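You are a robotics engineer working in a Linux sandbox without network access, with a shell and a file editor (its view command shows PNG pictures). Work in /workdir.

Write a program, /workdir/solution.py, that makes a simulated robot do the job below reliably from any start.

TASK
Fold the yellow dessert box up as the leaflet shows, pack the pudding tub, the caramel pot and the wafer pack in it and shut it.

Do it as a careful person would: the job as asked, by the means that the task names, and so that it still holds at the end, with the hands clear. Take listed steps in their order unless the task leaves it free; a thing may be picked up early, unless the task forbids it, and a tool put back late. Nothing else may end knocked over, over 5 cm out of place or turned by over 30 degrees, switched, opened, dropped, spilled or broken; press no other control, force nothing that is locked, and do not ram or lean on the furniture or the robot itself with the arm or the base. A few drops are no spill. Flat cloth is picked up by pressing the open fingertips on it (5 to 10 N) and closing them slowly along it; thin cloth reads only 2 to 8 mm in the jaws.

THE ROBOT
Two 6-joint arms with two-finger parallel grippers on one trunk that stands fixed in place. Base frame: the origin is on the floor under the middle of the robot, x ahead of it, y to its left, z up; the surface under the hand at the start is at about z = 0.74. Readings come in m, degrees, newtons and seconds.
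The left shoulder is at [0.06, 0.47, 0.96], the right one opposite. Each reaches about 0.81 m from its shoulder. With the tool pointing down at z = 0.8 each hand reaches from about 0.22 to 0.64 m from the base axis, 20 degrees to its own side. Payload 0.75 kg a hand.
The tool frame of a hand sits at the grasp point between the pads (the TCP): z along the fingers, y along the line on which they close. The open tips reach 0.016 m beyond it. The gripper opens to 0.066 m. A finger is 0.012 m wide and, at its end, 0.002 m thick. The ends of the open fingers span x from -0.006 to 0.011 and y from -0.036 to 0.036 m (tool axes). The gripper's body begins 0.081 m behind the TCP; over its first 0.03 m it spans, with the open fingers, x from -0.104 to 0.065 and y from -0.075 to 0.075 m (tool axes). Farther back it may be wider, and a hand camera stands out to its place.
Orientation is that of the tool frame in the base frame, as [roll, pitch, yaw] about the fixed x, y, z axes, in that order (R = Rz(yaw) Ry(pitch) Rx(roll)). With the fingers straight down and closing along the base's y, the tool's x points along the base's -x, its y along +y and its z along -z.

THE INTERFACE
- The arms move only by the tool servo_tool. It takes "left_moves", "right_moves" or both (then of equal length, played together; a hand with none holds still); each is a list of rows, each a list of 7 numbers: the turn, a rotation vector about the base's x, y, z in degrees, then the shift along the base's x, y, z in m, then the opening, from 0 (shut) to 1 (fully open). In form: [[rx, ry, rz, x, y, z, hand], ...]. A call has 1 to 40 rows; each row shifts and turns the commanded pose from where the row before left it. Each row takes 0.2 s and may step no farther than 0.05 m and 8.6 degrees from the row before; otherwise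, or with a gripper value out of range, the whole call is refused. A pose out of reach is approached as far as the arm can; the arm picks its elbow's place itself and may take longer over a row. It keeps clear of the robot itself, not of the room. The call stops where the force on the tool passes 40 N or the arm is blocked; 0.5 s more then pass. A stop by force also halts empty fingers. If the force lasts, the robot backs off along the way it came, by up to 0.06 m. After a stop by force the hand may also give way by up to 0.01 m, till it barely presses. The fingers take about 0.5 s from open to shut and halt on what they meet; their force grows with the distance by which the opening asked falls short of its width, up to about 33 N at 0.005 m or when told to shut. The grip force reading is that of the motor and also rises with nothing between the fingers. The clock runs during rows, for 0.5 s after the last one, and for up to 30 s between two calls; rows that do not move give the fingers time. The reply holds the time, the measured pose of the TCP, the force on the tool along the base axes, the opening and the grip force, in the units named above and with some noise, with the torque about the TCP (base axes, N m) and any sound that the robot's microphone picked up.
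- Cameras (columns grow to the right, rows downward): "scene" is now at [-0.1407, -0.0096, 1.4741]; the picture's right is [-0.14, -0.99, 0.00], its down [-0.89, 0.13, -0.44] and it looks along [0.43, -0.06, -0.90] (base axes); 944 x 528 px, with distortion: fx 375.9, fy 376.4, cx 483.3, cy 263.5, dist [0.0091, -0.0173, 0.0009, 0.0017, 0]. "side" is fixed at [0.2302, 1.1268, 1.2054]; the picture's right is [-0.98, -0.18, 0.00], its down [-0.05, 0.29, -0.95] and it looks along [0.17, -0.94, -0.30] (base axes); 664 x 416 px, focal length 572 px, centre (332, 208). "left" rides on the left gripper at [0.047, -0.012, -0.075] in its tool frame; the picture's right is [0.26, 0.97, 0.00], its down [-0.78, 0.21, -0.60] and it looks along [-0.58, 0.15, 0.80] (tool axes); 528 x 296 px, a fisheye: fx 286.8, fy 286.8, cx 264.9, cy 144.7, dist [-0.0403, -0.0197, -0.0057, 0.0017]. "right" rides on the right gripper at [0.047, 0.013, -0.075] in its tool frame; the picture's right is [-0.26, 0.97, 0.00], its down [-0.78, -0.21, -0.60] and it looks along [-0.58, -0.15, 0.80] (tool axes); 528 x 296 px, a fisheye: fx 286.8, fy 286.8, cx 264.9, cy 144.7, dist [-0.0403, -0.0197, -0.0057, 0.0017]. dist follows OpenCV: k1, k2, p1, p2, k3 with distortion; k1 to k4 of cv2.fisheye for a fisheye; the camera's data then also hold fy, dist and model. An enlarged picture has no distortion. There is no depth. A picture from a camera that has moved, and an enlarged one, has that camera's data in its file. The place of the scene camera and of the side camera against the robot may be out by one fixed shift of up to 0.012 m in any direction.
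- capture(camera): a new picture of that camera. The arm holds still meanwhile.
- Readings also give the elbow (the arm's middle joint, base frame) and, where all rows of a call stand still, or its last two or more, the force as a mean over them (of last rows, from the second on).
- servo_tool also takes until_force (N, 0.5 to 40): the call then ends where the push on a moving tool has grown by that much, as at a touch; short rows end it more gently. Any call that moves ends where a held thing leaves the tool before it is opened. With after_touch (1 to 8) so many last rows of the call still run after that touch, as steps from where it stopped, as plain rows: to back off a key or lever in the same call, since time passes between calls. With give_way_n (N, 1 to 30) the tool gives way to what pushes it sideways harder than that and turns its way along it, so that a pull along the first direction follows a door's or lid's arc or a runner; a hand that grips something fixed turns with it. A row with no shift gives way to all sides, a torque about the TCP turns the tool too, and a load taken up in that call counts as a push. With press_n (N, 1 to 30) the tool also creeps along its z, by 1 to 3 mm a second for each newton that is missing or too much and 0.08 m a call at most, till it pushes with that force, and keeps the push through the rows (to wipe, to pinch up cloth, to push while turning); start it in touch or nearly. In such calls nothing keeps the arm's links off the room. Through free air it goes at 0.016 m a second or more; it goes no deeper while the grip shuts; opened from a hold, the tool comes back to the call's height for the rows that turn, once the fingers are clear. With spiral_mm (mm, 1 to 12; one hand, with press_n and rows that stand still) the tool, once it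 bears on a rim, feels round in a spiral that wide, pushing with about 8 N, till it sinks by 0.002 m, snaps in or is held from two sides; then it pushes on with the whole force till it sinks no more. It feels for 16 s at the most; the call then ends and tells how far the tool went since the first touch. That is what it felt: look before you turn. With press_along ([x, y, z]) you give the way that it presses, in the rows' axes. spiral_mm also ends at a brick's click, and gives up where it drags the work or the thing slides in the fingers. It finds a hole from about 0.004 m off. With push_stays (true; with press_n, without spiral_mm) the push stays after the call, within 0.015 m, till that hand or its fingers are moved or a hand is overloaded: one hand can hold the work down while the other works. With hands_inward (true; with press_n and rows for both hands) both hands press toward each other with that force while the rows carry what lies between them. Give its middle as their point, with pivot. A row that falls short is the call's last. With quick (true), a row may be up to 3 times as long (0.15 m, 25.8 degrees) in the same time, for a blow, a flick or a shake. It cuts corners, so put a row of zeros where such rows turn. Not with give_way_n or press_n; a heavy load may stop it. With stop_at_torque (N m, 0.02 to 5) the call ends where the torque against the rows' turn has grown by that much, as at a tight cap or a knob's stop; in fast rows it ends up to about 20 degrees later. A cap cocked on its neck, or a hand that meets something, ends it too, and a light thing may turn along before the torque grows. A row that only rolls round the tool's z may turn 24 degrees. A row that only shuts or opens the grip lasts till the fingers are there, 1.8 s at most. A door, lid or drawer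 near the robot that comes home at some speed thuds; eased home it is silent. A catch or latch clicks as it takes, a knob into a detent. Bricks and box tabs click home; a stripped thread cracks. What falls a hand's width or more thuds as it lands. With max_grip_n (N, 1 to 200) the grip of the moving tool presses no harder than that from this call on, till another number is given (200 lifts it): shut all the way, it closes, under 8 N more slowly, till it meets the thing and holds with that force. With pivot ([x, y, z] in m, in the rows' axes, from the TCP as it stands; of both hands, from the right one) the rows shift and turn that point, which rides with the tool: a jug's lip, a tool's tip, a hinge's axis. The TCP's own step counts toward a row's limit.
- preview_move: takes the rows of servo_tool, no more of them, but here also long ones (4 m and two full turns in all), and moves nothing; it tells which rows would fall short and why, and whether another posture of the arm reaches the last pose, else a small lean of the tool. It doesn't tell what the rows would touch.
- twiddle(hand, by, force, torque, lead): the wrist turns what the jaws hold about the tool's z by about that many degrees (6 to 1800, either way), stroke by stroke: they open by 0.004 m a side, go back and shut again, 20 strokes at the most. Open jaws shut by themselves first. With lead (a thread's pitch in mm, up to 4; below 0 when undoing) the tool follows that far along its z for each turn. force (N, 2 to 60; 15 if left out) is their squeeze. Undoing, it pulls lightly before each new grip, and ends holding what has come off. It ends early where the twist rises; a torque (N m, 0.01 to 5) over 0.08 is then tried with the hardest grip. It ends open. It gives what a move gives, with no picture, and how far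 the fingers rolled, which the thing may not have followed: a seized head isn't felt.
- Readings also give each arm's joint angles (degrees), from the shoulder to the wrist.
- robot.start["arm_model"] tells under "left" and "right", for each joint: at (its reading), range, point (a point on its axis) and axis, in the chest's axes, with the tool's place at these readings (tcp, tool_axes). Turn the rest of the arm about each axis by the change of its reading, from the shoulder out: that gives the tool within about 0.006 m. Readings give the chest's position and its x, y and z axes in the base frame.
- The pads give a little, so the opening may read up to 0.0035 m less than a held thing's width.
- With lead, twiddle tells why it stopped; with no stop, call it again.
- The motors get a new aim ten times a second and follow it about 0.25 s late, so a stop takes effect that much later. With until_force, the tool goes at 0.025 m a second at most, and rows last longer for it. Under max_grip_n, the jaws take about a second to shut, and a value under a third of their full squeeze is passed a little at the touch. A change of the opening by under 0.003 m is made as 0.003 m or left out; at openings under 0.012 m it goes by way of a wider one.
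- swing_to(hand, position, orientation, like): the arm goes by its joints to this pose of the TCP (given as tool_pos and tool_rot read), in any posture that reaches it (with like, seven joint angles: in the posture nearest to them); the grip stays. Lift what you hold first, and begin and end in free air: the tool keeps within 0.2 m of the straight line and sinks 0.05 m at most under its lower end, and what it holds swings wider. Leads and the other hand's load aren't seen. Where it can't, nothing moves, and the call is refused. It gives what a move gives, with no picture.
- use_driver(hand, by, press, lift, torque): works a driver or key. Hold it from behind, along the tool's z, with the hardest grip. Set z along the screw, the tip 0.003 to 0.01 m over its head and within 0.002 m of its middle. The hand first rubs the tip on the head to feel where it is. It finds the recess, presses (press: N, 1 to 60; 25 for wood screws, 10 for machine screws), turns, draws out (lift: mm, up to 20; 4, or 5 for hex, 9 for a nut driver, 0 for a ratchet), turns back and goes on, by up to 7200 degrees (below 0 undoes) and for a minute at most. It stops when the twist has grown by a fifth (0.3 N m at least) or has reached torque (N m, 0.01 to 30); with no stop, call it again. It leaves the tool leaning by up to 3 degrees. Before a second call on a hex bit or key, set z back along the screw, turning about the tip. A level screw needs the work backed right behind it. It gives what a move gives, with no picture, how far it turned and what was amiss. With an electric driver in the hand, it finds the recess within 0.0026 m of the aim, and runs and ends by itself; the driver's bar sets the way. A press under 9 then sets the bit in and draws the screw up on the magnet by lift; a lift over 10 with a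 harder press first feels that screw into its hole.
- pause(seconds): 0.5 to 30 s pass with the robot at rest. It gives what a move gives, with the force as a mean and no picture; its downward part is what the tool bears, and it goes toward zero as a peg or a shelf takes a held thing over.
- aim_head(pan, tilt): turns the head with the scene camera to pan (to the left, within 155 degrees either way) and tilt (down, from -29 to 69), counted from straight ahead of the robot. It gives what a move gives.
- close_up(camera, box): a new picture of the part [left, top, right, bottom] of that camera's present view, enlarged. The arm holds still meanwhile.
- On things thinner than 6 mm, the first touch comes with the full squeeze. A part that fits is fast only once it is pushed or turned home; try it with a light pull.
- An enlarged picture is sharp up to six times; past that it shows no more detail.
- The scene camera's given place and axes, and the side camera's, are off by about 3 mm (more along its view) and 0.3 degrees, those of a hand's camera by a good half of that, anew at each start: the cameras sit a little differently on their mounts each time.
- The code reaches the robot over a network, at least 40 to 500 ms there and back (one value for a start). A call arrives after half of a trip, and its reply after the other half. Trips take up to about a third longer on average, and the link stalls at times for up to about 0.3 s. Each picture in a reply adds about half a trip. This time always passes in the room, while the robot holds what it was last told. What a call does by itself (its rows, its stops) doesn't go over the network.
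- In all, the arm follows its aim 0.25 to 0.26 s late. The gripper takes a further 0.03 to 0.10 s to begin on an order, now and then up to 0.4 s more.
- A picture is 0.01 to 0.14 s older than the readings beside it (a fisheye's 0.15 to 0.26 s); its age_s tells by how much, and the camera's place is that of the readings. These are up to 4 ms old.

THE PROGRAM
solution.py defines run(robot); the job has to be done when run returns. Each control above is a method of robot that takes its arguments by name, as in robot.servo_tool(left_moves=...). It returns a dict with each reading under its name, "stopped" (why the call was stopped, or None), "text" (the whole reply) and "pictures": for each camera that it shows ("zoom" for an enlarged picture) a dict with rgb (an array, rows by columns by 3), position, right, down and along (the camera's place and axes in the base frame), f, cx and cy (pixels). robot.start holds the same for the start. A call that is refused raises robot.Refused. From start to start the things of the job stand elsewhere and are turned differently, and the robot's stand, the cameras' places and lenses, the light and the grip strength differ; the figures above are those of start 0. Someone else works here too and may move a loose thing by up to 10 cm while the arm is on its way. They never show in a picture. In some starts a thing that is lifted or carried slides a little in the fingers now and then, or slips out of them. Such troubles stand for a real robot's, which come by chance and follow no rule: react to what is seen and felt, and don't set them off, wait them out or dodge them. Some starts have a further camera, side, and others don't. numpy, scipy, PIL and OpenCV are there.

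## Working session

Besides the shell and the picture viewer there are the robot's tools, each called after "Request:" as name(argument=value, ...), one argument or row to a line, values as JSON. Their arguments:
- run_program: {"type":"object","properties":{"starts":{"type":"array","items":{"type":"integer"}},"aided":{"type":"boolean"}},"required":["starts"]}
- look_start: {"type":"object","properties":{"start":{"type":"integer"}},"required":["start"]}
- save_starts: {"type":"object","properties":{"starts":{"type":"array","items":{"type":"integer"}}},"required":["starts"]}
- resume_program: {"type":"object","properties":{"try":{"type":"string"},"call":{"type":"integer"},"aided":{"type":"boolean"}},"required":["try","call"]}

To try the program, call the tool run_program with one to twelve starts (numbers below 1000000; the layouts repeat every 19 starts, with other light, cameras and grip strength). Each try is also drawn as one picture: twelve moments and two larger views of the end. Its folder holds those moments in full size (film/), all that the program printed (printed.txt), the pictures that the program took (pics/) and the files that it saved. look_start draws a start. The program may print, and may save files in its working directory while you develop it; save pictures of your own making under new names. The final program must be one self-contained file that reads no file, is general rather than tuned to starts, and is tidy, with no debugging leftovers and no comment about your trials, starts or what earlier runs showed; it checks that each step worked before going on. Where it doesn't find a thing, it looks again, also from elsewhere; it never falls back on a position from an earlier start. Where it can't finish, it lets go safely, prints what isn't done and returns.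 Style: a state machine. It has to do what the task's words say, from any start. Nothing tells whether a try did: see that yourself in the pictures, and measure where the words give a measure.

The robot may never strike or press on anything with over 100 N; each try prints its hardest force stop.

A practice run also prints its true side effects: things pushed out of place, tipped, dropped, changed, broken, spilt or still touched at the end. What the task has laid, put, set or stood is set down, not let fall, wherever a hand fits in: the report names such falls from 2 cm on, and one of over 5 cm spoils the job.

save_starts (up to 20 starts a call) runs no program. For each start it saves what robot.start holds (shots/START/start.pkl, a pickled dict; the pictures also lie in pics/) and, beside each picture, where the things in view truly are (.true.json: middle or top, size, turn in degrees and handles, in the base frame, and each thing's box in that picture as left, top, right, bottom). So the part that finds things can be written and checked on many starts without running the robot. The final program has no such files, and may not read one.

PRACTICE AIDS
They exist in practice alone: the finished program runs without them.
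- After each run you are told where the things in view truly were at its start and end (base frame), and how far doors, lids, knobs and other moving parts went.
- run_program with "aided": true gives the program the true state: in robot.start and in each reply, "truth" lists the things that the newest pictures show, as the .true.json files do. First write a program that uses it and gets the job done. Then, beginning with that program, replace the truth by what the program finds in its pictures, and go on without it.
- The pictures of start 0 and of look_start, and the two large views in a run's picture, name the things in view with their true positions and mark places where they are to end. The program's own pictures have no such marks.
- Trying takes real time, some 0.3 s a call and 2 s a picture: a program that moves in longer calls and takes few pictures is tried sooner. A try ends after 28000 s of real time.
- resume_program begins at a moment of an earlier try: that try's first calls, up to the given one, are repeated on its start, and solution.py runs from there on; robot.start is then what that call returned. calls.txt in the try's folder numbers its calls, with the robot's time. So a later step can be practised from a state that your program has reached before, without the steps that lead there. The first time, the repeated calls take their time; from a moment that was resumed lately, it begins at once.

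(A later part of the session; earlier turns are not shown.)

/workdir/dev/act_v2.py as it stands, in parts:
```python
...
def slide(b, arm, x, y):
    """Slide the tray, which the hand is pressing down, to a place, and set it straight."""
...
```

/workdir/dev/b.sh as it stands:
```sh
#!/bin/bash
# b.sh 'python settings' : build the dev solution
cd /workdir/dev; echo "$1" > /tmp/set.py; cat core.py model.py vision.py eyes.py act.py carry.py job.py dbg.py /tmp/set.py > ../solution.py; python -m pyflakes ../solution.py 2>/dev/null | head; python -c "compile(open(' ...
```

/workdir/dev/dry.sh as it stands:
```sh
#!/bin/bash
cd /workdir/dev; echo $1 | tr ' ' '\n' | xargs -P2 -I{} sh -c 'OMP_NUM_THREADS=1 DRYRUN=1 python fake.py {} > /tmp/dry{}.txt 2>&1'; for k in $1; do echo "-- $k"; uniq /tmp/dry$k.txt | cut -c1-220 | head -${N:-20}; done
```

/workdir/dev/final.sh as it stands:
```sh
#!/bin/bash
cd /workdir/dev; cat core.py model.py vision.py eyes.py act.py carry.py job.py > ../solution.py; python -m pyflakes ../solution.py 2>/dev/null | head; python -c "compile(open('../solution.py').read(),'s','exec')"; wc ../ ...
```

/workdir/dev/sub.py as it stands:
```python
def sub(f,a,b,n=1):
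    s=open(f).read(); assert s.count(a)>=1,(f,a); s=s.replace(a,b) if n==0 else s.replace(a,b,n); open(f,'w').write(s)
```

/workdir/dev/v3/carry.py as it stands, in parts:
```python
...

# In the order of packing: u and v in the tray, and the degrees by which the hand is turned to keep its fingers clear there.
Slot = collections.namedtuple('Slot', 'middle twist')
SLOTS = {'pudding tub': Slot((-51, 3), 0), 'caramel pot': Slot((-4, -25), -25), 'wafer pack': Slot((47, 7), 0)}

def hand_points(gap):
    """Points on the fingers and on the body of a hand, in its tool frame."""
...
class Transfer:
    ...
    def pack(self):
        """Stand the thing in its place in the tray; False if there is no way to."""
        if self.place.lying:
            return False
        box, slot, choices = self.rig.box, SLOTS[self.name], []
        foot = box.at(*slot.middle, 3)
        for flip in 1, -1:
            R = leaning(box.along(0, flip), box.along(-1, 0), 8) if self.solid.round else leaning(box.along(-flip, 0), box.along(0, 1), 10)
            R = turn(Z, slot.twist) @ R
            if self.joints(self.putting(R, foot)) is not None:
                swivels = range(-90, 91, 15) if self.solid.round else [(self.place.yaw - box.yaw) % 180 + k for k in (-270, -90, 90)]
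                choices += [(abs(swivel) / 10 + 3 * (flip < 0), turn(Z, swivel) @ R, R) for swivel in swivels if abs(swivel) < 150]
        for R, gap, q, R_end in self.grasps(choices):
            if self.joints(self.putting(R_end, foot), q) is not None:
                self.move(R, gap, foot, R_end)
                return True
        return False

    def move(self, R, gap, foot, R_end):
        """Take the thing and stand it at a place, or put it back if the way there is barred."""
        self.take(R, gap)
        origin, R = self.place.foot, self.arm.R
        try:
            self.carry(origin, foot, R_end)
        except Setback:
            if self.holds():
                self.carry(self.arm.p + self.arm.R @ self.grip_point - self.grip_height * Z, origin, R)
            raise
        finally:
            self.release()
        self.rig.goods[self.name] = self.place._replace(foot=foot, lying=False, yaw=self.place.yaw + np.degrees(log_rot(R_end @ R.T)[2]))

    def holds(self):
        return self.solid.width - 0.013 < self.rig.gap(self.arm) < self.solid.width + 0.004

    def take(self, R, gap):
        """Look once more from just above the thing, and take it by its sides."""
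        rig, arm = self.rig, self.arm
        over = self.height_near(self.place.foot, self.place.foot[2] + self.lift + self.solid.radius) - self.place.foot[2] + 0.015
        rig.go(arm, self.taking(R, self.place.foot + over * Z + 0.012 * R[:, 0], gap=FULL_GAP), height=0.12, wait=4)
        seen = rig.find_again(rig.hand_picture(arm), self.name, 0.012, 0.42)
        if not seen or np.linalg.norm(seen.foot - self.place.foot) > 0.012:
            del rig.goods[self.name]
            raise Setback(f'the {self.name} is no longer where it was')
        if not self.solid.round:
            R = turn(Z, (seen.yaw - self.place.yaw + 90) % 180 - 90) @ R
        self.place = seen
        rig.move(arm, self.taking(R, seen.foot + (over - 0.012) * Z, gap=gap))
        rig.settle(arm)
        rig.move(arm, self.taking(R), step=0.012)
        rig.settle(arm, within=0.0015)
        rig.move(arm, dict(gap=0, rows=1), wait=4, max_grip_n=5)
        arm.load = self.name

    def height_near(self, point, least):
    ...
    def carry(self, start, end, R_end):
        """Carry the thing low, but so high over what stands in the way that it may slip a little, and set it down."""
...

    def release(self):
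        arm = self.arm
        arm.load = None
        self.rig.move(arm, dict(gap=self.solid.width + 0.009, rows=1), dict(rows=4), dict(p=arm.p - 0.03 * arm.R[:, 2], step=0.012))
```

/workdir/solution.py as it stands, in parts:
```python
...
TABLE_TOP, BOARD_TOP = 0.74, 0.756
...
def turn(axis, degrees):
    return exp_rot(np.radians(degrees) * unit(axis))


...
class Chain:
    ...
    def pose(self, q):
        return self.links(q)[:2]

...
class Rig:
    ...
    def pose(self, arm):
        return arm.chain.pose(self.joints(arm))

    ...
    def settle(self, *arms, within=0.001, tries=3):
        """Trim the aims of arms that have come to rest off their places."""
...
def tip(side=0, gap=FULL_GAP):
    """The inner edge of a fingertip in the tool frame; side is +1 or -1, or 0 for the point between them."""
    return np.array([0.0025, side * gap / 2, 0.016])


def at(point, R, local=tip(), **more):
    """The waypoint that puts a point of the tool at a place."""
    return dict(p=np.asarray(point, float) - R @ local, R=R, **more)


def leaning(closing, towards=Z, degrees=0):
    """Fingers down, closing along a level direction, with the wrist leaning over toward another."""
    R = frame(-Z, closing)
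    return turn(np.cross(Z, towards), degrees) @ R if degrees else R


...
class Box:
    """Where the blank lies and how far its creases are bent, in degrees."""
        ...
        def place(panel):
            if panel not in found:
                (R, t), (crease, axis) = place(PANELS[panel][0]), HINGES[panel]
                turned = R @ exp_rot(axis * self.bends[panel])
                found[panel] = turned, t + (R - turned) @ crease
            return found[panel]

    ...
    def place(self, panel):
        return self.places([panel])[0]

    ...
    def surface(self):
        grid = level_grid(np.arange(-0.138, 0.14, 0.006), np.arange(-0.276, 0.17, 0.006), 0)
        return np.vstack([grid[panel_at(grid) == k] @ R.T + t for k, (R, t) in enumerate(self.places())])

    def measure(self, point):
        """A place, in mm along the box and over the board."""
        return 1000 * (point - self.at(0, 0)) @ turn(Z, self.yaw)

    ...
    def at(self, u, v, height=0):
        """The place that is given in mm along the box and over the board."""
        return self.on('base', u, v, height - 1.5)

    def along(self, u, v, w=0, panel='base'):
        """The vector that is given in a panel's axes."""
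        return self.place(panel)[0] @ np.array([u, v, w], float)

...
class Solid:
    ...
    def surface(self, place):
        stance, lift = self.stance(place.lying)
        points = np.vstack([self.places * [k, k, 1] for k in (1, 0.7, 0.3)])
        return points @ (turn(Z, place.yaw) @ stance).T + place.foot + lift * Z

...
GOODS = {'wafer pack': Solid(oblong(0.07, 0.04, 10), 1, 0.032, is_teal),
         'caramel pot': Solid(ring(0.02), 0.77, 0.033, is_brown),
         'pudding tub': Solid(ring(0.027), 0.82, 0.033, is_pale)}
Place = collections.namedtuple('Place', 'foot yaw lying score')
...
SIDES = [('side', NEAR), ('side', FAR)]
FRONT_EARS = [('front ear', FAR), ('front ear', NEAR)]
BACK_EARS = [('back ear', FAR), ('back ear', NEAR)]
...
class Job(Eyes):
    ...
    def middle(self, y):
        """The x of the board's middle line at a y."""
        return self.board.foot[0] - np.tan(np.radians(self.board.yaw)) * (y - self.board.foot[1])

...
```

```bash
cd /workdir/dev; ls -t *.py | head -12; cat $(ls -t an4*.py | head -1) | head -70; sed -n 60,112p eyes.py
```

```text
job.py
carry.py
an42.py
an44.py
core.py
eyes.py
vision.py
an43.py
act.py
e32.py
unused.py
dbg.py
from off import *
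pat=sys.argv[1]
for run,r in records(pat,'goods'):
    _,n,state,pv,box,board,end,bias,seen=r
    if len(sys.argv)>2 and str(n) not in sys.argv[2:]: continue
    e=Eyes.__new__(Eyes); e.box=Box(**box); e.board=Place(*board); e.table_end=end; v=unpack(pv)
    if v.fisheye: continue
    x,y,_=e.board.foot; xs,ys=np.arange(x-0.22,x+0.22,0.004),np.arange(e.box.y-0.07,y+end,0.004); out=[]
    for k in GOODS:
        p=e.find_anywhere(v,k,xs,ys); t=seen.get(k)
        d=p and t and np.linalg.norm((p.foot[:2]-t['centre'][:2])*1000-bias)
        out.append(f'{k[:3]} '+(f's{p.score:.2f}{"L"*p.lying} z{p.foot[2]:.3f} d{d if d is None else round(d,1)}' if p else 'None')+(' <<<<' if not p or (d or 0)>4 else ''))
    print(run,n,state,*out,flush=True)
        self.board, beyond, R = board, BOARD_HALF[1] + np.arange(0.045, 0.3, 0.004), turn(Z, board.yaw)
        points = level_grid(np.arange(-0.15, 0.15, 0.005), beyond, 0) @ R.T + board.foot
        edge = np.percentile(edge_strength(view, edge_field(view, 1.5), points, R[:, 0]), 40, axis=0)
        self.table_end = beyond[np.argmax(edge > min(0.3, 0.8 * edge.max()))]

    def on_board(self, xy):
        """A place along the board's own axes."""
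        return (xy[..., :2] - self.board.foot[:2]) @ turn(Z, self.board.yaw)[:2, :2]

    def floor(self, xy, margin=0):
        """The height of what lies under a place, with the board taken larger by a margin."""
        return np.where((np.abs(self.on_board(xy)) < BOARD_HALF + margin).all(-1), BOARD_TOP, TABLE_TOP)

    def look_at_box(self):
        """Measure where the box is and how far its loose creases are bent."""
        for margin in 0.01, 0.04, 0.1:
            corners = self.box.corners()
            view = self.close_up(np.vstack([corners + margin * d for d in (X, -X, Y, -Y)]))
            self.box, misfit = fit_box(view, self.box, self.loose)
            if misfit[0] < 0.03 and view.sees(view.project(self.box.corners())).all():
                return
        if misfit[0] > 0.07:
            raise Setback('the box does not look as it should')

    def find(self, view, name, xs, ys, floor, lying=False):
        solid = GOODS[name]
        yaws = np.arange(0, 360, 30) if lying else [0] if solid.round else np.arange(0, 180, 15)
        return find_solid(view, solid, xs, ys, yaws, floor, lying)

    def find_again(self, view, name, reach=0.016, needed=0.6):
        """A thing near the place where it was seen last, or None."""
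        last, span = self.goods[name], np.arange(-reach, reach + 0.001, 0.004)
        place = self.find(view, name, last.foot[0] + span, last.foot[1] + span, level(last.foot[2]), last.lying)
        return place if place.score > min(needed, 0.85 * last.score) else None

    def find_anywhere(self, view, name, xs, ys):
        """A thing in the tray, whose walls hide some of it, or around it, standing or lying; or None."""
        def floor(xy):
            height = self.floor(xy, 0.002)
            return np.where(height == self.floor(xy, GOODS[name].width / 2 - 0.006), height, np.nan)

        areas, found = [(xs, ys, floor, 0.6, 0)], [(0, None)]
        if self.box.bends['rim'] > 45:
            inside = self.box.x + np.arange(-0.072, 0.073, 0.004), self.box.y + np.arange(-0.048, 0.045, 0.004)
            areas.append((*inside, level(BOARD_TOP + 0.003), 0.42, 0.1))
        for *area, needed, hidden in areas:
            place = self.find(view, name, *area)
            if GOODS[name].round and place.score < 0.68:
                place = max(place, self.find(view, name, *area, lying=True), key=lambda p: p.score - 0.08 * p.lying)
            if place.score > needed:
                found.append((place.score + hidden, place))
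        return max(found, key=lambda f: f[0])[1]
```

```bash
cd /workdir/dev; grep -n "^class Arm" -A175 core.py
```

```text
158:class Arm:
159-    """What one arm has been told, in true poses, and the rows that tell it more.
160-
161-    A waypoint is a dict with any of: p and R (the tool's pose), force (with which it is to push), gap (between the fingers),
162-    and step or rows (how long a row may be, or how many to take). What it leaves out stays as it was.
163-    """
164-
165-    def __init__(self, start, hand):
166-        self.name = hand
167-        self.chain = self.nominal = Chain(start, hand)
168-        self.side = np.sign(self.chain.points[0, 1])
169-        self.mount = CAMERA_MOUNT * [1, -self.side, 1], read_pose(start, hand)[1].T @ View(start['pictures'][hand]).R
170-        self.offset, self.errors = np.zeros(6), np.zeros(17)
171-        self.gap, self.adrift, self.parked, self.load = FULL_GAP, False, False, None
172-        self.restart(self.chain.home)
173-        self.told = self.aim()[:2]
174-
175-    def correct(self, errors):
176-        """Take on the errors of the six joints, of the foot's place and tilt, and of the camera's place and turn."""
177-        self.q, self.offset, self.errors = self.q + errors[:6] - self.offset, errors[:6], errors
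178-        self.chain = self.nominal.mounted(errors[6:9], errors[9:11])
179-        self.p, self.R = self.chain.pose(self.q)
180-
181-    def camera(self, read_joints, errors):
182-        """The true pose of the hand's camera."""
183-        p, R = self.nominal.mounted(errors[6:9], errors[9:11]).pose(read_joints + errors[:6])
184-        return p + R @ (self.mount[0] + errors[11:14]), R @ exp_rot(errors[14:]) @ self.mount[1]
185-
186-    def restart(self, q):
187-        self.q, self.lead, self.trim, self.force = q, np.zeros(6), np.zeros(6), np.zeros(3)
188-        self.p, self.R = self.chain.pose(q)
189-
190-    def aim(self, haste=0):
191-        """The pose and gap to command, so that the tool truly is where it is meant to be."""
192-        q = self.q - self.offset + self.chain.give(self.q, self.force) + self.lead + self.trim + haste
193-        return *self.nominal.pose(np.clip(q, *(self.nominal.limits + [0.02, -0.02]).T)), self.gap
194-
195-    def row(self, aim, limit):
196-        """The step from the last aim to the next, if need be in several equal parts."""
197-        p, R, gap = aim
198-        step = np.r_[np.degrees(log_rot(R @ self.told[1].T)), p - self.told[0]]
199-        self.told = p, R
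200-        return step, int(max(np.linalg.norm(step[:3]) / 8.4, np.linalg.norm(step[3:]) / 0.048) / limit) + 1, gap / FULL_GAP
201-
202-    def course(self, way, step, roll_step):
203-        """The states (joints, place, axes, force, gap) that lead through some waypoints, one for each row."""
204-        states, q = [], self.q
205-        for point in way:
206-            p0, R0, f0, g0 = states[-1][1:] if states else (self.p, self.R, self.force, self.gap)
207-            p1, R1 = np.asarray(point.get('p', p0), float), point.get('R', R0)
208-            p1, f1, g1 = self.chain.within_reach(p1, R1, 0.009), np.asarray(point.get('force', f0), float), point.get('gap', g0)
209-            v = log_rot(R1 @ R0.T)
210-            n = point.get('rows') or int(max(np.linalg.norm(p1 - p0) / point.get('step', step),
211-                                             np.degrees(np.linalg.norm(v)) / 7,
212-                                             np.linalg.norm(f1 - f0) / 5) - 1e-6) + 1
213-            n = max(n, round(np.degrees(abs(self.chain.solve(p1, R1, q)[0][3] - q[3])) / roll_step))
214-            for t in np.arange(1, n + 1) / n:
215-                p, R = p0 + (p1 - p0) * t, exp_rot(v * t) @ R0
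216-                q, _ = self.chain.solve(p, R, q)
217-                states.append((q, p, R, f0 + (f1 - f0) * t, g0 + (g1 - g0) * t))
218-        return states
219-
220-    def aims(self, states):
221-        """The aims that take the arm through these states in spite of its lag and friction."""
222-        aims = []
223-        for state, following in zip(states + states[-1:], states[1:] + states[-1:] * 2):
224-            haste = LAG * (following[0] - self.q) / 0.4
225-            self.lead = np.clip(self.lead + 4 * (state[0] - self.q), -FRICTION, FRICTION)
226-            self.q, self.p, self.R, self.force, self.gap = state
227-            aims.append(self.aim(haste))
228-        return aims
229-
230-
231-class Rig:
232-    """Both arms, moved by waypoints."""
233-
234-    def __init__(self, robot):
235-        self.robot, self.reading, self.heard = robot, robot.start, ''
236-        self.left, self.right = Arm(robot.start, 'left'), Arm(robot.start, 'right')
237-
238-    def call(self, tool, **arguments):
239-        try:
240-            reply = getattr(self.robot, tool)(**arguments)
241-        except self.robot.Refused as refusal:
242-            raise Setback(f'{tool} was refused: {refusal}') from None
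243-        if 'left_tool_pos' in reply:
244-            self.reading = reply
245-        self.heard += ' '.join(re.findall(r'heard: (.*)', reply['text']))
246-        return reply
247-
248-    def joints(self, arm):
249-        q = np.radians(np.array(self.reading[arm.name + '_joint angles'])[JOINTS])
250-        return q + arm.offset
251-
252-    def pose(self, arm):
253-        return arm.chain.pose(self.joints(arm))
254-
255-    def gap(self, arm):
256-        return self.reading[arm.name + '_opening']
257-
258-    def regain(self, arm):
259-        """A call that is cut short leaves an arm's aim unknown: tell the arm anew to stay where it is."""
260-        q = self.joints(arm) - arm.offset + arm.chain.give(self.joints(arm), 0 * Z)
261-        arm.told = p, R = arm.nominal.pose(q)
262-        with contextlib.suppress(Setback):
263-            self.call('swing_to', hand=arm.name, position=p.tolist(), like=np.insert(np.degrees(q), 2, 0).tolist(),
264-                      orientation=Rot.from_matrix(R).as_euler('xyz', degrees=True).tolist())
265-            arm.adrift = False
266-
267-    def travel(self, arm, first, height=0.1):
268-        """Waypoints that lead up, across by the joints and down to a waypoint."""
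269-        ends = [dict(p=arm.chain.within_reach(p + max(BOARD_TOP + height - p[2], 0) * (Z - R[:, 2]) / (1 - R[2, 2]), R, 0.015), R=R)
270-                for p, R in ((arm.p, arm.R), (first['p'], first['R']))]
271-        q0, q1 = arm.chain.solve(ends[0]['p'], arm.R, arm.q)[0], arm.chain.posture(**ends[1])[0]
272-        n = int(max(np.degrees(np.abs(q1 - q0)) / [6, 6, 8, 8, 10, 10])) + 1
273-        across = [dict(zip('pR', arm.chain.pose(q0 + (q1 - q0) * t)), rows=1) for t in np.arange(1, n + 1) / n]
274-        across[-1]['gap'] = first.get('gap', arm.gap)
275-        return [dict(ends[0], force=np.zeros(3)), *across, first]
276-
277-    def go(self, arm, first, height=0.1, wait=0):
278-        """Go through free air to a waypoint, at some height over the board."""
279-        arm.trim = np.zeros(6)
280-        self.move(arm, *self.travel(arm, first, height), quick=True, wait=wait)
281-
282-    def play(self, aims, wait=0, **options):
283-        """Send each arm through its aims, and go on where card has only slid out of the fingers."""
284-        count, done = max(map(len, aims.values())) + wait, 0
285-        for arm in aims:
286-            arm.parked = False
287-        while done < count:
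288-            rows, index = {arm: [] for arm in aims}, []
289-            while len(index) < 36 and done < count:
290-                steps = {arm: arm.row(a[min(done, len(a) - 1)], 3 if options.get('quick') else 1) for arm, a in aims.items()}
291-                n = max(parts for _, parts, _ in steps.values())
292-                for arm, (step, _, opening) in steps.items():
293-                    rows[arm] += [[*(step / n).tolist(), float(opening)]] * n
294-                index, done = index + [done] * n, done + 1
295-            reply = self.call('servo_tool', **{arm.name + '_moves': r for arm, r in rows.items()}, **options)
296-            if reply['stopped'] or 'out of reach' in reply['text']:
297-                why = reply['stopped'] or 'a pose was out of reach'
298-                aims = {arm: aims.get(arm, [arm.aim()]) for arm in (self.left, self.right)}
299-                for arm in aims:
300-                    arm.adrift = True
301-                    self.regain(arm)
302-                if 'left the tool' not in why or any(arm.load for arm in aims):
303-                    for arm in aims:
304-                        arm.restart(self.joints(arm))
305-                    raise Setback(why.split('(the readings')[0])
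306-                row = re.search(r'row (\d+)', why)
307-                done = index[min(int(row[1]), len(index)) - 1 if row else -1]
308-
309-    def together(self, ways, step=0.03, wait=0, **options):
310-        """Send each arm through its waypoints; wait is a number of rows that stand still at the end."""
311-        roll_step = 9 if options.get('quick') else 2
312-        self.play({arm: arm.aims(arm.course(way, step, roll_step)) for arm, way in ways.items()}, wait, **options)
313-
314-    def move(self, arm, *way, **options):
315-        self.together({arm: way}, **options)
316-
317-    def settle(self, *arms, within=0.001, tries=3):
318-        """Trim the aims of arms that have come to rest off their places."""
319-        for _ in range(tries):
320-            rows = {}
321-            for arm in arms:
322-                if np.linalg.norm(self.pose(arm)[0] - arm.p) > within:
323-                    e = arm.q - self.joints(arm)
324-                    arm.trim = np.clip(arm.trim + 0.8 * e, -MOST_TRIM, MOST_TRIM)
325-                    arm.lead = arm.lead + 0.6 * (np.clip(arm.lead + 6 * e, -FRICTION, FRICTION) - arm.lead)
326-                    rows[arm] = [arm.aim()]
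327-            if not rows:
328-                break
329-            self.play(rows, wait=1)
330-
331-
332-def tip(side=0, gap=FULL_GAP):
333-    """The inner edge of a fingertip in the tool frame; side is +1 or -1, or 0 for the point between them."""
```

```bash
cd /workdir/dev; PYTHONPATH=. python - <<'E'
from sub import sub
sub('carry.py',"""# In the order of packing: u and v in the tray, and the degrees by which the hand is turned to keep its fingers clear there.
Slot = collections.namedtuple('Slot', 'middle twist')
SLOTS = {'pudding tub': Slot((-51, 3), 0), 'caramel pot': Slot((-4, -25), -25), 'wafer pack': Slot((47, 7), 0)}""",
"""# The places in the tray (u, v) in the order of packing. They leave the front of the tray free for the flap to swing into.
# To keep the fingers off what is there already, the hand is twisted by some degrees, or the last mm are slid from the front.
Slot = collections.namedtuple('Slot', 'middle twist slide')
SLOTS = {'pudding tub': Slot((-51, -4), 0, 0), 'caramel pot': Slot((-2, -26), -25, 0), 'wafer pack': Slot((47, -10), 0, 16)}""")
sub('carry.py',"""                self.move(R, gap, foot, R_end)
                return True
        return False

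    def move(self, R, gap, foot, R_end):
        \"\"\"Take the thing and stand it at a place, or put it back if the way there is barred.\"\"\"
        self.take(R, gap)
        origin, R = self.place.foot, self.arm.R
        try:
            self.carry(origin, foot, R_end)
        except Setback:
            if self.holds():
                self.carry(self.arm.p + self.arm.R @ self.grip_point - self.grip_height * Z, origin, R)
            raise
        finally:
            self.release()
""","""                self.move(R, gap, foot, R_end, box.along(0, -slot.slide / 1000))
                return True
        return False

    def move(self, R, gap, foot, R_end, slide=0 * Z):
        \"\"\"Take the thing and stand it at a place, or put it back if the way there is barred.\"\"\"
        arm = self.arm
        self.take(R, gap)
        origin, R = self.place.foot, arm.R
        try:
            self.carry(origin, foot - slide, R_end)
        except Setback:
            if self.holds():
                self.carry(arm.p + arm.R @ self.grip_point - self.grip_height * Z, origin, R)
            raise
        else:
            if slide.any():
                self.slide(slide)
        finally:
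            self.release(-0.03 * arm.R[:, 2])
""")
sub('carry.py',"""        rig.settle(arm, within=0.0015)
        rig.move(arm, dict(gap=0, rows=1), wait=4, max_grip_n=5)
        arm.load = self.name
""","""        rig.settle(arm, within=0.0015)
        self.grip()
""")
sub('carry.py',"""    def release(self):
        arm = self.arm
        arm.load = None
        self.rig.move(arm, dict(gap=self.solid.width + 0.009, rows=1), dict(rows=4), dict(p=arm.p - 0.03 * arm.R[:, 2], step=0.012))
""","""    def slide(self, way):
        \"\"\"Take the thing anew by its hind end and slide it over the floor, till the fingers are back where they were.\"\"\"
        rig, arm = self.rig, self.arm
        self.release(-way)
        rig.settle(arm, within=0.002, tries=2)
        self.grip()
        rig.move(arm, dict(p=arm.p + way), step=0.004, wait=1)
        rig.settle(arm, within=0.002, tries=2)

    def grip(self):
        self.rig.move(self.arm, dict(gap=0, rows=1), wait=4, max_grip_n=5)
        self.arm.load = self.name

    def release(self, way):
        \"\"\"Open the fingers a little and move them some way.\"\"\"
        self.arm.load = None
        self.rig.move(self.arm, dict(gap=self.solid.width + 0.009, rows=1), dict(rows=4), dict(p=self.arm.p + way, step=0.012))
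""")
E
cat > an50.py <<'E'
import runpy,numpy as np,sys
M=runpy.run_path('/workdir/solution.py'); globals().update(M)
box=Box(.39,-.005,0,{'front':90,'rim':85,'inner':95,**dict.fromkeys(SIDES+FRONT_EARS+BACK_EARS,90),'back':25,'lid':15})
walls=cKDTree(box.surface()); S={}
for name,slot in SLOTS.items():
    so=GOODS[name]; R=turn(Z,slot.twist)@(leaning(box.along(0,1),box.along(-1,0),8) if so.round else leaning(box.along(-1,0),box.along(0,1),10))
    for dv in sorted({slot.slide,2*slot.slide}):
        foot=box.at(slot.middle[0],slot.middle[1]+dv,3); pose=at(foot+.009*Z,R,tip()); P=hand_points(so.width+.009)@pose['R'].T+pose['p']; P=P[P[:,2]>BOARD_TOP+.008]
        print(name,dv,'walls %.1f'%(1000*walls.query(P)[0].min()),*['%s %.1f'%(k[:7],1000*t.query(P)[0].min()) for k,t in S.items()])
    pts=so.surface(Place(box.at(*slot.middle,3),0 if so.round else 90,False,1)); print('   body',*['%s %.1f'%(k[:7],1000*t.query(pts)[0].min()) for k,t in S.items()],box.measure(pts).min(0).round(),box.measure(pts).max(0).round()); S[name]=cKDTree(pts)
E
./final.sh; python unused.py; python an50.py 2>&1 | tail -12
```

```text
 1951 12467 97779 ../solution.py
undefined set()
pudding tub 0 walls 10.0
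   body [-78. -31.   3.] [-24.  23.  36.]
caramel pot 0 walls 9.7 pudding 15.7
   body pudding 7.3 [-22. -46.   3.] [18. -6. 36.]
wafer pack 16 walls 4.2 pudding 34.4 caramel 7.4
wafer pack 32 walls 3.2 pudding 36.6 caramel 21.4
   body pudding 51.5 caramel 9.5 [ 27. -45.   3.] [67. 25. 35.]
```

```bash
cd /workdir/dev; sed -i 's/by its hind end and slide/by its trailing end and slide/' carry.py; ./b.sh "pass"; N=22 PH=45 ./dry.sh "10 18" | grep -v "HIT fold_wings\|HIT shut_lid r:Fl"; ./b.sh "WATCH=('shut_lid',); MAXTRY=2"; tail -3 ../solution.py
```

```text
-- 10
HIT clear_space l:FORCE=3@162,299,78
HIT prime_side l:deck=-4@-119,29,12
HIT prime_side l:deck=4@-137,29,57
HIT fold_sides r:deck=-2@-118,-37,13
The box is folded, packed and shut.
done 431 {'clear space': 3, 'seat the tabs': 2, 'fold wing -1': 2, 'fold wing 1': 2}
-- 18
HIT prime_side l:FORCE=1@-62,34,153
HIT fold_sides r:hand=8@-31,-39,43
The box is folded, packed and shut.
done 430 {'clear space': 3, 'seat the tabs': 2, 'fold wing -1': 2, 'fold wing 1': 2}
def run(robot):
    j=Dev(robot); j.work(); LOG('END',j.state,j.n,round(time.time()-j.t0)); print(j.state,j.n,{k:v for k,v in j.tries.items() if v>1})
WATCH=('shut_lid',); MAXTRY=2
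```

Request:
run_program(
  starts=[143,146,151],
  aided=true,
)

```text
start 143: the program ran to its end; ended at 1274 s after 558 calls; force stops 0; side effects: none; picture: runs/089_start143/film.png
truly, at the start (base frame, m): yellow dessert box middle [0.432, -0.169, 0.757], turned -179.0 degrees; pudding tub middle [0.414, 0.085, 0.772], turned 38.0 degrees; yellow dessert box inside top [0.432, -0.171, 0.759], turned -179.0 degrees; caramel pot middle [0.585, 0.138, 0.772], turned -140.0 degrees; wafer pack middle [0.466, 0.186, 0.772], turned 133.0 degrees; yellow dessert box right side middle [0.316, -0.171, 0.757], turned to 0.0 degrees (shut 90.0, open 0.0); yellow dessert box right front ear middle [0.315, -0.078, 0.757], turned to -0.0 degrees (shut 90.0, open 0.0); yellow dessert box right back ear middle [0.317, -0.261, 0.757], turned to 0.0 degrees (shut 90.0, open 0.0); yellow dessert box front wall middle [0.431, -0.079, 0.757], turned to -0.0 degrees (shut 90.0, open 0.0); white prep board middle [0.432, -0.171, 0.748], turned -89.0 degrees; yellow dessert box wall top middle [0.431, -0.051, 0.757], turned to -0.0 degrees (shut 90.0, open 0.0); yellow dessert box back wall middle [0.433, -0.26, 0.757], turned to -0.0 degrees (shut 90.0, open 0.0); yellow dessert box inner wall middle [0.43, -0.024, 0.757], turned to 0.0 degrees (shut 90.0, open 0.0); yellow dessert box right lid wing middle [0.329, -0.35, 0.757], turned to 0.0 degrees (shut 90.0, open 0.0); yellow dessert box left side middle [0.547, -0.168, 0.757], turned to 0.0 degrees (shut 90.0, open 0.0); yellow dessert box lid middle [0.434, -0.346, 0.757], turned to 0.0 degrees (shut 90.0, open 0.0)
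truly, at the end (base frame, m): yellow dessert box middle [0.399, 0.0, 0.757], turned -180.0 degrees; pudding tub middle [0.349, -0.006, 0.775], turned 39.0 degrees; yellow dessert box inside top [0.399, -0.002, 0.759], turned -180.0 degrees; caramel pot middle [0.397, -0.028, 0.775], turned -141.0 degrees; wafer pack middle [0.446, -0.01, 0.775], turned 92.0 degrees; white prep board middle [0.429, -0.171, 0.748], turned -90.0 degrees; yellow dessert box wall top middle [0.399, 0.063, 0.806], turned to 80.9 degrees (shut 90.0, open 0.0); yellow dessert box right front ear middle [0.336, 0.063, 0.782], turned to 89.6 degrees (shut 90.0, open 0.0); yellow dessert box right back ear middle [0.335, -0.064, 0.782], turned to 90.1 degrees (shut 90.0, open 0.0); yellow dessert box front wall middle [0.399, 0.067, 0.782], turned to 89.5 degrees (shut 90.0, open 0.0); yellow dessert box back wall middle [0.399, -0.068, 0.782], turned to 87.5 degrees (shut 90.0, open 0.0); yellow dessert box inner wall middle [0.399, 0.059, 0.783], turned to 98.2 degrees (shut 90.0, open 0.0); yellow dessert box lid flap middle [0.399, 0.055, 0.783], turned to 85.9 degrees (shut 90.0, open 0.0); yellow dessert box left front ear middle [0.461, 0.063, 0.782], turned to 89.6 degrees (shut 90.0, open 0.0); yellow dessert box left back ear middle [0.464, -0.063, 0.782], turned to 90.1 degrees (shut 90.0, open 0.0)
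truly, parts that move: yellow dessert box right side turns from 90 (shut) to 0 (open) degrees: 0 at the start, 0 to 145.7 on the way, 89.7 at the end; yellow dessert box right front ear turns from 90 (shut) to 0 (open) degrees: -0 at the start, -25.1 to 143.9 on the way, 89.6 at the end; yellow dessert box right back ear turns from 90 (shut) to 0 (open) degrees: 0 at the start, -25.1 to 172 on the way, 90.1 at the end; yellow dessert box front wall turns from 90 (shut) to 0 (open) degrees: -0 at the start, -0 to 90.9 on the way, 89.5 at the end; yellow dessert box wall top turns from 90 (shut) to 0 (open) degrees: -0 at the start, -0 to 96.7 on the way, 80.9 at the end; yellow dessert box back wall turns from 90 (shut) to 0 (open) degrees: -0 at the start, -2.3 to 90.7 on the way, 87.5 at the end; yellow dessert box inner wall turns from 90 (shut) to 0 (open) degrees: 0 at the start, 0 to 109.4 on the way, 98.2 at the end; yellow dessert box right lid wing turns from 90 (shut) to 0 (open) degrees: 0 at the start, -0.2 to 172 on the way, 91.9 at the end
The box is folded, packed and shut.
done 558 {'clear space': 3, 'slide the blank over the edge': 4, 'fold side 1': 2, 'slide the blank to the left': 2, 'fold wing -1': 2, 'fold wing 1': 2}

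start 146: the program ran to its end; ended at 1101 s after 499 calls; force stops 0; side effects: none; picture: runs/089_start146/film.png
truly, at the start (base frame, m): yellow dessert box middle [0.45, -0.278, 0.757], turned 180.0 degrees; pudding tub middle [0.402, 0.113, 0.772], turned -178.0 degrees; yellow dessert box inside top [0.45, -0.28, 0.759], turned 180.0 degrees; caramel pot middle [0.507, 0.073, 0.772], turned -94.0 degrees; wafer pack middle [0.548, 0.0, 0.772], turned -50.0 degrees; yellow dessert box right side middle [0.334, -0.278, 0.757], turned to 0.0 degrees (shut 90.0, open 0.0); yellow dessert box right back ear middle [0.335, -0.369, 0.757], turned to 0.0 degrees (shut 90.0, open 0.0); yellow dessert box right front ear middle [0.334, -0.186, 0.757], turned to -0.0 degrees (shut 90.0, open 0.0); white prep board middle [0.45, -0.28, 0.748], turned -90.0 degrees; yellow dessert box back wall middle [0.45, -0.369, 0.757], turned to -0.0 degrees (shut 90.0, open 0.0); yellow dessert box front wall middle [0.45, -0.188, 0.757], turned to -0.0 degrees (shut 90.0, open 0.0); yellow dessert box wall top middle [0.45, -0.16, 0.757], turned to -0.0 degrees (shut 90.0, open 0.0); yellow dessert box right lid wing middle [0.345, -0.457, 0.757], turned to 0.0 degrees (shut 90.0, open 0.0); yellow dessert box inner wall middle [0.45, -0.133, 0.757], turned to 0.0 degrees (shut 90.0, open 0.0); yellow dessert box lid middle [0.45, -0.455, 0.757], turned to 0.0 degrees (shut 90.0, open 0.0); yellow dessert box left side middle [0.566, -0.278, 0.757], turned to 0.0 degrees (shut 90.0, open 0.0)
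truly, at the end (base frame, m): yellow dessert box middle [0.383, 0.006, 0.757], turned -178.0 degrees; pudding tub middle [0.335, 0.003, 0.775], turned -175.0 degrees; yellow dessert box inside top [0.383, 0.004, 0.759], turned -178.0 degrees; caramel pot middle [0.382, -0.021, 0.775], turned -91.0 degrees; wafer pack middle [0.431, -0.001, 0.775], turned -86.0 degrees; white prep board middle [0.45, -0.28, 0.748], turned -90.0 degrees; yellow dessert box wall top middle [0.381, 0.069, 0.806], turned to 85.1 degrees (shut 90.0, open 0.0); yellow dessert box right front ear middle [0.319, 0.067, 0.782], turned to 89.6 degrees (shut 90.0, open 0.0); yellow dessert box front wall middle [0.381, 0.073, 0.782], turned to 89.4 degrees (shut 90.0, open 0.0); yellow dessert box right back ear middle [0.32, -0.059, 0.782], turned to 89.7 degrees (shut 90.0, open 0.0); yellow dessert box back wall middle [0.385, -0.062, 0.782], turned to 87.5 degrees (shut 90.0, open 0.0); yellow dessert box inner wall middle [0.381, 0.066, 0.782], turned to 94.0 degrees (shut 90.0, open 0.0); yellow dessert box lid flap middle [0.381, 0.061, 0.782], turned to 85.4 degrees (shut 90.0, open 0.0); yellow dessert box left front ear middle [0.443, 0.071, 0.782], turned to 89.6 degrees (shut 90.0, open 0.0); yellow dessert box left back ear middle [0.45, -0.056, 0.782], turned to 89.7 degrees (shut 90.0, open 0.0)
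truly, parts that move: yellow dessert box right side turns from 90 (shut) to 0 (open) degrees: 0 at the start, -0.3 to 147.5 on the way, 89.8 at the end; yellow dessert box right back ear turns from 90 (shut) to 0 (open) degrees: 0 at the start, -29.1 to 172 on the way, 89.7 at the end; yellow dessert box right front ear turns from 90 (shut) to 0 (open) degrees: -0 at the start, -29.2 to 141.2 on the way, 89.6 at the end; yellow dessert box back wall turns from 90 (shut) to 0 (open) degrees: -0 at the start, -3.4 to 90.7 on the way, 87.5 at the end; yellow dessert box front wall turns from 90 (shut) to 0 (open) degrees: -0 at the start, -0 to 91 on the way, 89.4 at the end; yellow dessert box wall top turns from 90 (shut) to 0 (open) degrees: -0 at the start, -0 to 96.4 on the way, 85.1 at the end; yellow dessert box right lid wing turns from 90 (shut) to 0 (open) degrees: 0 at the start, -0.1 to 172 on the way, 91.8 at the end; yellow dessert box inner wall turns from 90 (shut) to 0 (open) degrees: 0 at the start, 0 to 109.9 on the way, 94 at the end
clear_space: the pudding tub is no longer where it was
The box is folded, packed and shut.
done 499 {'clear space': 4, 'fold wing -1': 2, 'fold wing 1': 2}

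start 151: the program ran to its end; ended at 1279 s after 501 calls; force stops 0; side effects: none; picture: runs/089_start151/film.png
truly, at the start (base frame, m): yellow dessert box middle [0.493, -0.149, 0.757], turned 179.0 degrees; pudding tub middle [0.417, 0.075, 0.772], turned 164.0 degrees; yellow dessert box inside top [0.493, -0.151, 0.759], turned 179.0 degrees; caramel pot middle [0.411, 0.222, 0.772], turned 12.0 degrees; wafer pack middle [0.488, 0.105, 0.772], turned 97.0 degrees; yellow dessert box right side middle [0.378, -0.147, 0.757], turned to 0.0 degrees (shut 90.0, open 0.0); yellow dessert box right front ear middle [0.379, -0.055, 0.757], turned to -0.0 degrees (shut 90.0, open 0.0); yellow dessert box right back ear middle [0.376, -0.237, 0.757], turned to 0.0 degrees (shut 90.0, open 0.0); yellow dessert box front wall middle [0.495, -0.058, 0.757], turned to -0.0 degrees (shut 90.0, open 0.0); white prep board middle [0.493, -0.151, 0.748], turned -91.0 degrees; yellow dessert box wall top middle [0.495, -0.031, 0.757], turned to -0.0 degrees (shut 90.0, open 0.0); yellow dessert box back wall middle [0.492, -0.24, 0.757], turned to -0.0 degrees (shut 90.0, open 0.0); yellow dessert box inner wall middle [0.495, -0.004, 0.757], turned to 0.0 degrees (shut 90.0, open 0.0); yellow dessert box right lid wing middle [0.386, -0.326, 0.757], turned to 0.0 degrees (shut 90.0, open 0.0); yellow dessert box lid middle [0.491, -0.325, 0.757], turned to 0.0 degrees (shut 90.0, open 0.0); yellow dessert box left side middle [0.609, -0.151, 0.757], turned to 0.0 degrees (shut 90.0, open 0.0)
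truly, at the end (base frame, m): yellow dessert box middle [0.417, 0.045, 0.757], turned -179.0 degrees; pudding tub middle [0.368, 0.037, 0.775], turned 165.0 degrees; caramel pot middle [0.415, 0.017, 0.775], turned 12.0 degrees; wafer pack middle [0.462, 0.033, 0.775], turned 93.0 degrees; yellow dessert box right front ear middle [0.354, 0.108, 0.782], turned to 89.6 degrees (shut 90.0, open 0.0); yellow dessert box wall top middle [0.416, 0.109, 0.806], turned to 85.0 degrees (shut 90.0, open 0.0); yellow dessert box front wall middle [0.416, 0.112, 0.782], turned to 89.4 degrees (shut 90.0, open 0.0); yellow dessert box inner wall middle [0.416, 0.105, 0.782], turned to 94.1 degrees (shut 90.0, open 0.0); white prep board middle [0.493, -0.15, 0.748], turned -91.0 degrees; yellow dessert box lid flap middle [0.416, 0.1, 0.783], turned to 86.0 degrees (shut 90.0, open 0.0); yellow dessert box left front ear middle [0.479, 0.109, 0.782], turned to 89.6 degrees (shut 90.0, open 0.0); yellow dessert box right side middle [0.325, 0.044, 0.782], turned to 89.7 degrees (shut 90.0, open 0.0); yellow dessert box right lid wing middle [0.331, 0.04, 0.786], turned to 93.7 degrees (shut 90.0, open 0.0)
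truly, parts that move: yellow dessert box right side turns from 90 (shut) to 0 (open) degrees: 0 at the start, -0.5 to 145.4 on the way, 89.7 at the end; yellow dessert box right front ear turns from 90 (shut) to 0 (open) degrees: -0 at the start, -24.1 to 136.4 on the way, 89.6 at the end; yellow dessert box right back ear turns from 90 (shut) to 0 (open) degrees: 0 at the start, -24.1 to 171 on the way, 93.8 at the end; yellow dessert box front wall turns from 90 (shut) to 0 (open) degrees: -0 at the start, -0 to 91 on the way, 89.4 at the end; yellow dessert box wall top turns from 90 (shut) to 0 (open) degrees: -0 at the start, -0 to 96.7 on the way, 85 at the end; yellow dessert box back wall turns from 90 (shut) to 0 (open) degrees: -0 at the start, -3.4 to 90.7 on the way, 90.7 at the end; yellow dessert box inner wall turns from 90 (shut) to 0 (open) degrees: 0 at the start, 0 to 110.3 on the way, 94.1 at the end; yellow dessert box right lid wing turns from 90 (shut) to 0 (open) degrees: 0 at the start, -0.5 to 172 on the way, 93.7 at the end
The box is folded, packed and shut.
done 501 {'clear space': 3, 'fold wing -1': 2, 'fold wing 1': 2}
```

```bash
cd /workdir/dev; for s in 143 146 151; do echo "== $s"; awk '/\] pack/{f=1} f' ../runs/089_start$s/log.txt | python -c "
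import sys,re,numpy as np
for l in sys.stdin:
    l=l.rstrip(); m=re.search(r' B(-?\d+) L(-?\d+) Fl(-?\d+)',l)
    if l.lstrip().startswith('.'):
        if m and int(m[2])>55:
            B,L,F=np.radians([int(x) for x in m.groups()]); d=lambda a:np.array([-np.cos(a),np.sin(a)])
            t=np.array([-66.6,1.5])+48.1*d(B)+123.3*d(B+L)+39.4*d(B+L+F); print(l.split()[0],m[0],'tip v%.0f h%.0f'%tuple(t),end=' | ')
    else: print(l[:170])
"; done
```

```text
== 143
[442] pack 0.391 -0.007 0.0 d[2.1 0.4] B=33 L=22 Fl=54 Wn=93 Wf=94
     waf(0.461,0.290) s0.87 d[0.3 0.9] car(0.560,0.291) s0.88 d[ 0.9 -0. ] pud(0.340,-0.012) s0.76 d[0.2 0.8]
     hand: car(0.561,0.291) s0.86 d[ 1.9 -0.6] moved[ 1.  -0.6]
[463] pack 0.391 -0.007 -0.1  B=33 L=21 Fl=55 Wn=94 Wf=92
     waf(0.461,0.290) s0.88 d[0.3 0.9] car(0.388,-0.035) s0.54 d[-0.2  0.2] pud(0.340,-0.012) s0.80 d[0.2 0.8]
     hand: waf(0.462,0.290) s0.90 d[1.3 0.5] moved[ 1.  -0.4]
[488] pack 0.394 -0.005 -0.7  B=35 L=18 Fl=56 Wn=94 Wf=94
     waf(0.439,-0.016) s0.77 d[0.4 0.5] car(0.391,-0.034) s0.58 d[1.2 0.2] pud(0.344,-0.010) s0.79 d[0.6 0.4]
[506] shut_lid 0.394 0.000 0.0  B=89 L=48 Fl=55
.519  B86 L57 Fl76 tip v59 h99 | .523  B84 L67 Fl95 tip v52 h73 | .527  B86 L62 Fl128 tip v30 h76 | .531  B89 L65 Fl135 tip v31 h66 | .535  B88 L76 Fl128 tip v35 h47 | .539  B88 L78 Fl127 tip v36 h43 | .541  B88 L89 Fl90 tip v57 h17 | .543  B91 L92 Fl88 tip v57 h4 | .545  B91 L92 Fl88 tip v57 h4 | .548  B91 L92 Fl88 tip v57 h4 | .550  B91 L92 Fl88 tip v57 h4 | [556] shut_lid 0.396 -0.001 0.2  B=85 L=93 Fl=73/86
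END done 558 1500
== 146
[382] pack 0.391 -0.004 0.3  B=35 L=19 Fl=54 Wn=93 Wf=94
     waf(0.558,0.280) s0.85 d[1.5 0.2] car(0.506,0.219) s0.88 d[0.7 0.1] pud(0.342,-0.007) s0.79 d[0.5 1.1]
     hand: car(0.506,0.219) s0.86 d[1.1 0.1] moved[0.4 0. ]
[403] pack 0.391 -0.004 0.3  B=35 L=19 Fl=55 Wn=92 Wf=94
     waf(0.558,0.280) s0.85 d[1.5 0.2] car(0.390,-0.032) s0.57 d[ 1.3 -0.4] pud(0.342,-0.007) s0.78 d[0.5 1.1]
     hand: waf(0.558,0.281) s0.91 d[2.1 1.6] moved[0.6 1.4]
[431] pack 0.394 -0.003 0.0  B=30/35 L=23/18 Fl=56 Wn=96 Wf=89/93
     waf(0.439,-0.012) s0.80 d[0.1 0.2] car(0.389,-0.031) s0.59 d[-1.1  0.6] pud(0.344,-0.007) s0.81 d[0.9 0.5]
[449] shut_lid 0.393 0.004 0.8  B=91 L=47 Fl=59
.460  B86 L59 Fl82 tip v58 h91 | .464  B83 L66 Fl100 tip v47 h76 | .468  B85 L63 Fl122 tip v34 h75 | .472  B88 L68 Fl132 tip v32 h62 | .476  B87 L79 Fl126 tip v36 h43 | .480  B88 L79 Fl127 tip v36 h41 | .482  B87 L90 Fl89 tip v57 h17 | .484  B91 L92 Fl88 tip v57 h4 | .486  B91 L92 Fl88 tip v57 h4 | .489  B91 L92 Fl88 tip v57 h4 | .491  B91 L92 Fl88 tip v57 h4 | [497] shut_lid 0.389 0.005 1.6  B=86 L=92 Fl=83
END done 499 1328
== 151
[388] pack 0.417 0.021 0.3  B=32/35 L=23/20 Fl=54 Wn=97 Wf=93
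     waf(0.511,0.305) s0.92 d[-0.2  1. ] car(0.410,0.305) s0.88 d[-1.2  0.9] pud(0.368,0.015) s0.78 d[-0.9  0.8]
     hand: car(0.410,0.306) s0.88 d[-0.8  1.5] moved[0.4 0.6]
[406] pack 0.417 0.021 -0.1  B=32/35 L=23/20 Fl=53 Wn=97 Wf=92/95
     waf(0.511,0.305) s0.92 d[-0.2  1. ] car(0.415,-0.007) s0.53 d[0.7 0. ] pud(0.368,0.015) s0.77 d[-0.9  0.8]
     hand: waf(0.511,0.306) s0.88 d[-0.2  1.6] moved[0.  0.6]
[433] pack 0.421 0.022 -0.2  B=34 L=21 Fl=54 Wn=95 Wf=94
     waf(0.464,0.010) s0.75 d[-0.1  0.6] car(0.417,-0.006) s0.55 d[-0.3  0. ] pud(0.370,0.016) s0.76 d[-0.3  0.8]
[449] shut_lid 0.417 0.043 0.6  B=89 L=33 Fl=56
.462  B83 L62 Fl88 tip v52 h88 | .466  B84 L68 Fl92 tip v55 h72 | .470  B89 L56 Fl136 tip v26 h82 | .474  B87 L75 Fl126 tip v36 h50 | .478  B86 L76 Fl130 tip v33 h51 | .481  B88 L76 Fl128 tip v35 h47 | .483  B88 L88 Fl91 tip v57 h19 | .485  B91 L92 Fl88 tip v57 h4 | .487  B91 L92 Fl88 tip v57 h4 | .491  B91 L92 Fl88 tip v57 h4 | .493  B91 L92 Fl88 tip v57 h4 | [499] shut_lid 0.418 0.043 1.0  B=87 L=95 Fl=57/86
END done 501 1491
```

```bash
cd /workdir/dev; ./final.sh; python unused.py; cp ../solution.py final_v4.txt; mkdir -p v4; cp core.py model.py vision.py eyes.py act.py carry.py job.py dbg.py v4/; md5sum ../solution.py; awk 'length>140' ../solution.py | wc -l; diff final_v2.txt final_v4.txt
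```

```text
 1951 12467 97783 ../solution.py
undefined set()
92c1347082a9522f9daba4d4764bb751  ../solution.py
0
1420c1420,1423
< SLOTS = {'wafer pack': (47, -8), 'caramel pot': (-1, -22), 'pudding tub': (-51, -2)}  # u and v in the tray
---
> # The places in the tray (u, v) in the order of packing. They leave the front of the tray free for the flap to swing into.
> # To keep the fingers off what is there already, the hand is twisted by some degrees, or the last mm are slid from the front.
> Slot = collections.namedtuple('Slot', 'middle twist slide')
> SLOTS = {'pudding tub': Slot((-51, -4), 0, 0), 'caramel pot': Slot((-2, -26), -25, 0), 'wafer pack': Slot((47, -10), 0, 16)}
1513,1514c1516,1517
<         box, choices = self.rig.box, []
<         foot = box.at(*SLOTS[self.name], 3)
---
>         box, slot, choices = self.rig.box, SLOTS[self.name], []
>         foot = box.at(*slot.middle, 3)
1516a1520
>             R = turn(Z, slot.twist) @ R
1522c1526
<                 self.move(R, gap, foot, R_end)
---
>                 self.move(R, gap, foot, R_end, box.along(0, -slot.slide / 1000))
1526c1530
<     def move(self, R, gap, foot, R_end):
---
>     def move(self, R, gap, foot, R_end, slide=0 * Z):
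1527a1532
>         arm = self.arm
1529c1534
<         origin, R = self.place.foot, self.arm.R
---
>         origin, R = self.place.foot, arm.R
1531c1536
<             self.carry(origin, foot, R_end)
---
>             self.carry(origin, foot - slide, R_end)
1534c1539
<                 self.carry(self.arm.p + self.arm.R @ self.grip_point - self.grip_height * Z, origin, R)
---
>                 self.carry(arm.p + arm.R @ self.grip_point - self.grip_height * Z, origin, R)
1535a1541,1543
>         else:
>             if slide.any():
>                 self.slide(slide)
1537c1545
<             self.release()
---
>             self.release(-0.03 * arm.R[:, 2])
1559,1560c1567
<         rig.move(arm, dict(gap=0, rows=1), wait=4, max_grip_n=5)
<         arm.load = self.name
---
>         self.grip()
1581,1584c1588,1604
<     def release(self):
<         arm = self.arm
<         arm.load = None
<         self.rig.move(arm, dict(gap=self.solid.width + 0.009, rows=1), dict(rows=4), dict(p=arm.p - 0.03 * arm.R[:, 2], step=0.012))
---
>     def slide(self, way):
>         """Take the thing anew by its trailing end and slide it over the floor, till the fingers are back where they were."""
>         rig, arm = self.rig, self.arm
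>         self.release(-way)
>         rig.settle(arm, within=0.002, tries=2)
>         self.grip()
>         rig.move(arm, dict(p=arm.p + way), step=0.004, wait=1)
>         rig.settle(arm, within=0.002, tries=2)
> 
>     def grip(self):
>         self.rig.move(self.arm, dict(gap=0, rows=1), wait=4, max_grip_n=5)
>         self.arm.load = self.name
> 
>     def release(self, way):
>         """Open the fingers a little and move them some way."""
>         self.arm.load = None
>         self.rig.move(self.arm, dict(gap=self.solid.width + 0.009, rows=1), dict(rows=4), dict(p=self.arm.p + way, step=0.012))
1712c1732,1733
<         return not place.lying and (extent < (84, 52)).all() and np.linalg.norm(self.box.measure(place.foot)[:2] - SLOTS[name]) < 12
---
>         off = np.linalg.norm(self.box.measure(place.foot)[:2] - SLOTS[name].middle)
>         return not place.lying and (extent < (84, 52)).all() and off < 12
1893c1914
<         for name in GOODS:
---
>         for name in SLOTS:
```

```bash
cd /workdir/dev; sed -i "s/Slot((-2, -26), -25, 0)/Slot((-2, -24), -25, 0)/" carry.py; ./final.sh; python unused.py; python an50.py 2>&1 | tail -8; cp ../solution.py final_v4.txt; cp carry.py v4/; md5sum ../solution.py
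```

```text
 1951 12467 97783 ../solution.py
undefined set()
pudding tub 0 walls 10.0
   body [-78. -31.   3.] [-24.  23.  36.]
caramel pot 0 walls 9.9 pudding 13.9
   body pudding 6.3 [-22. -44.   3.] [18. -4. 36.]
wafer pack 16 walls 4.2 pudding 34.4 caramel 5.6
wafer pack 32 walls 3.2 pudding 36.6 caramel 19.5
   body pudding 51.5 caramel 9.4 [ 27. -45.   3.] [67. 25. 35.]
803e1d19654a5a6be66c3631ee69f4ee  ../solution.py
```

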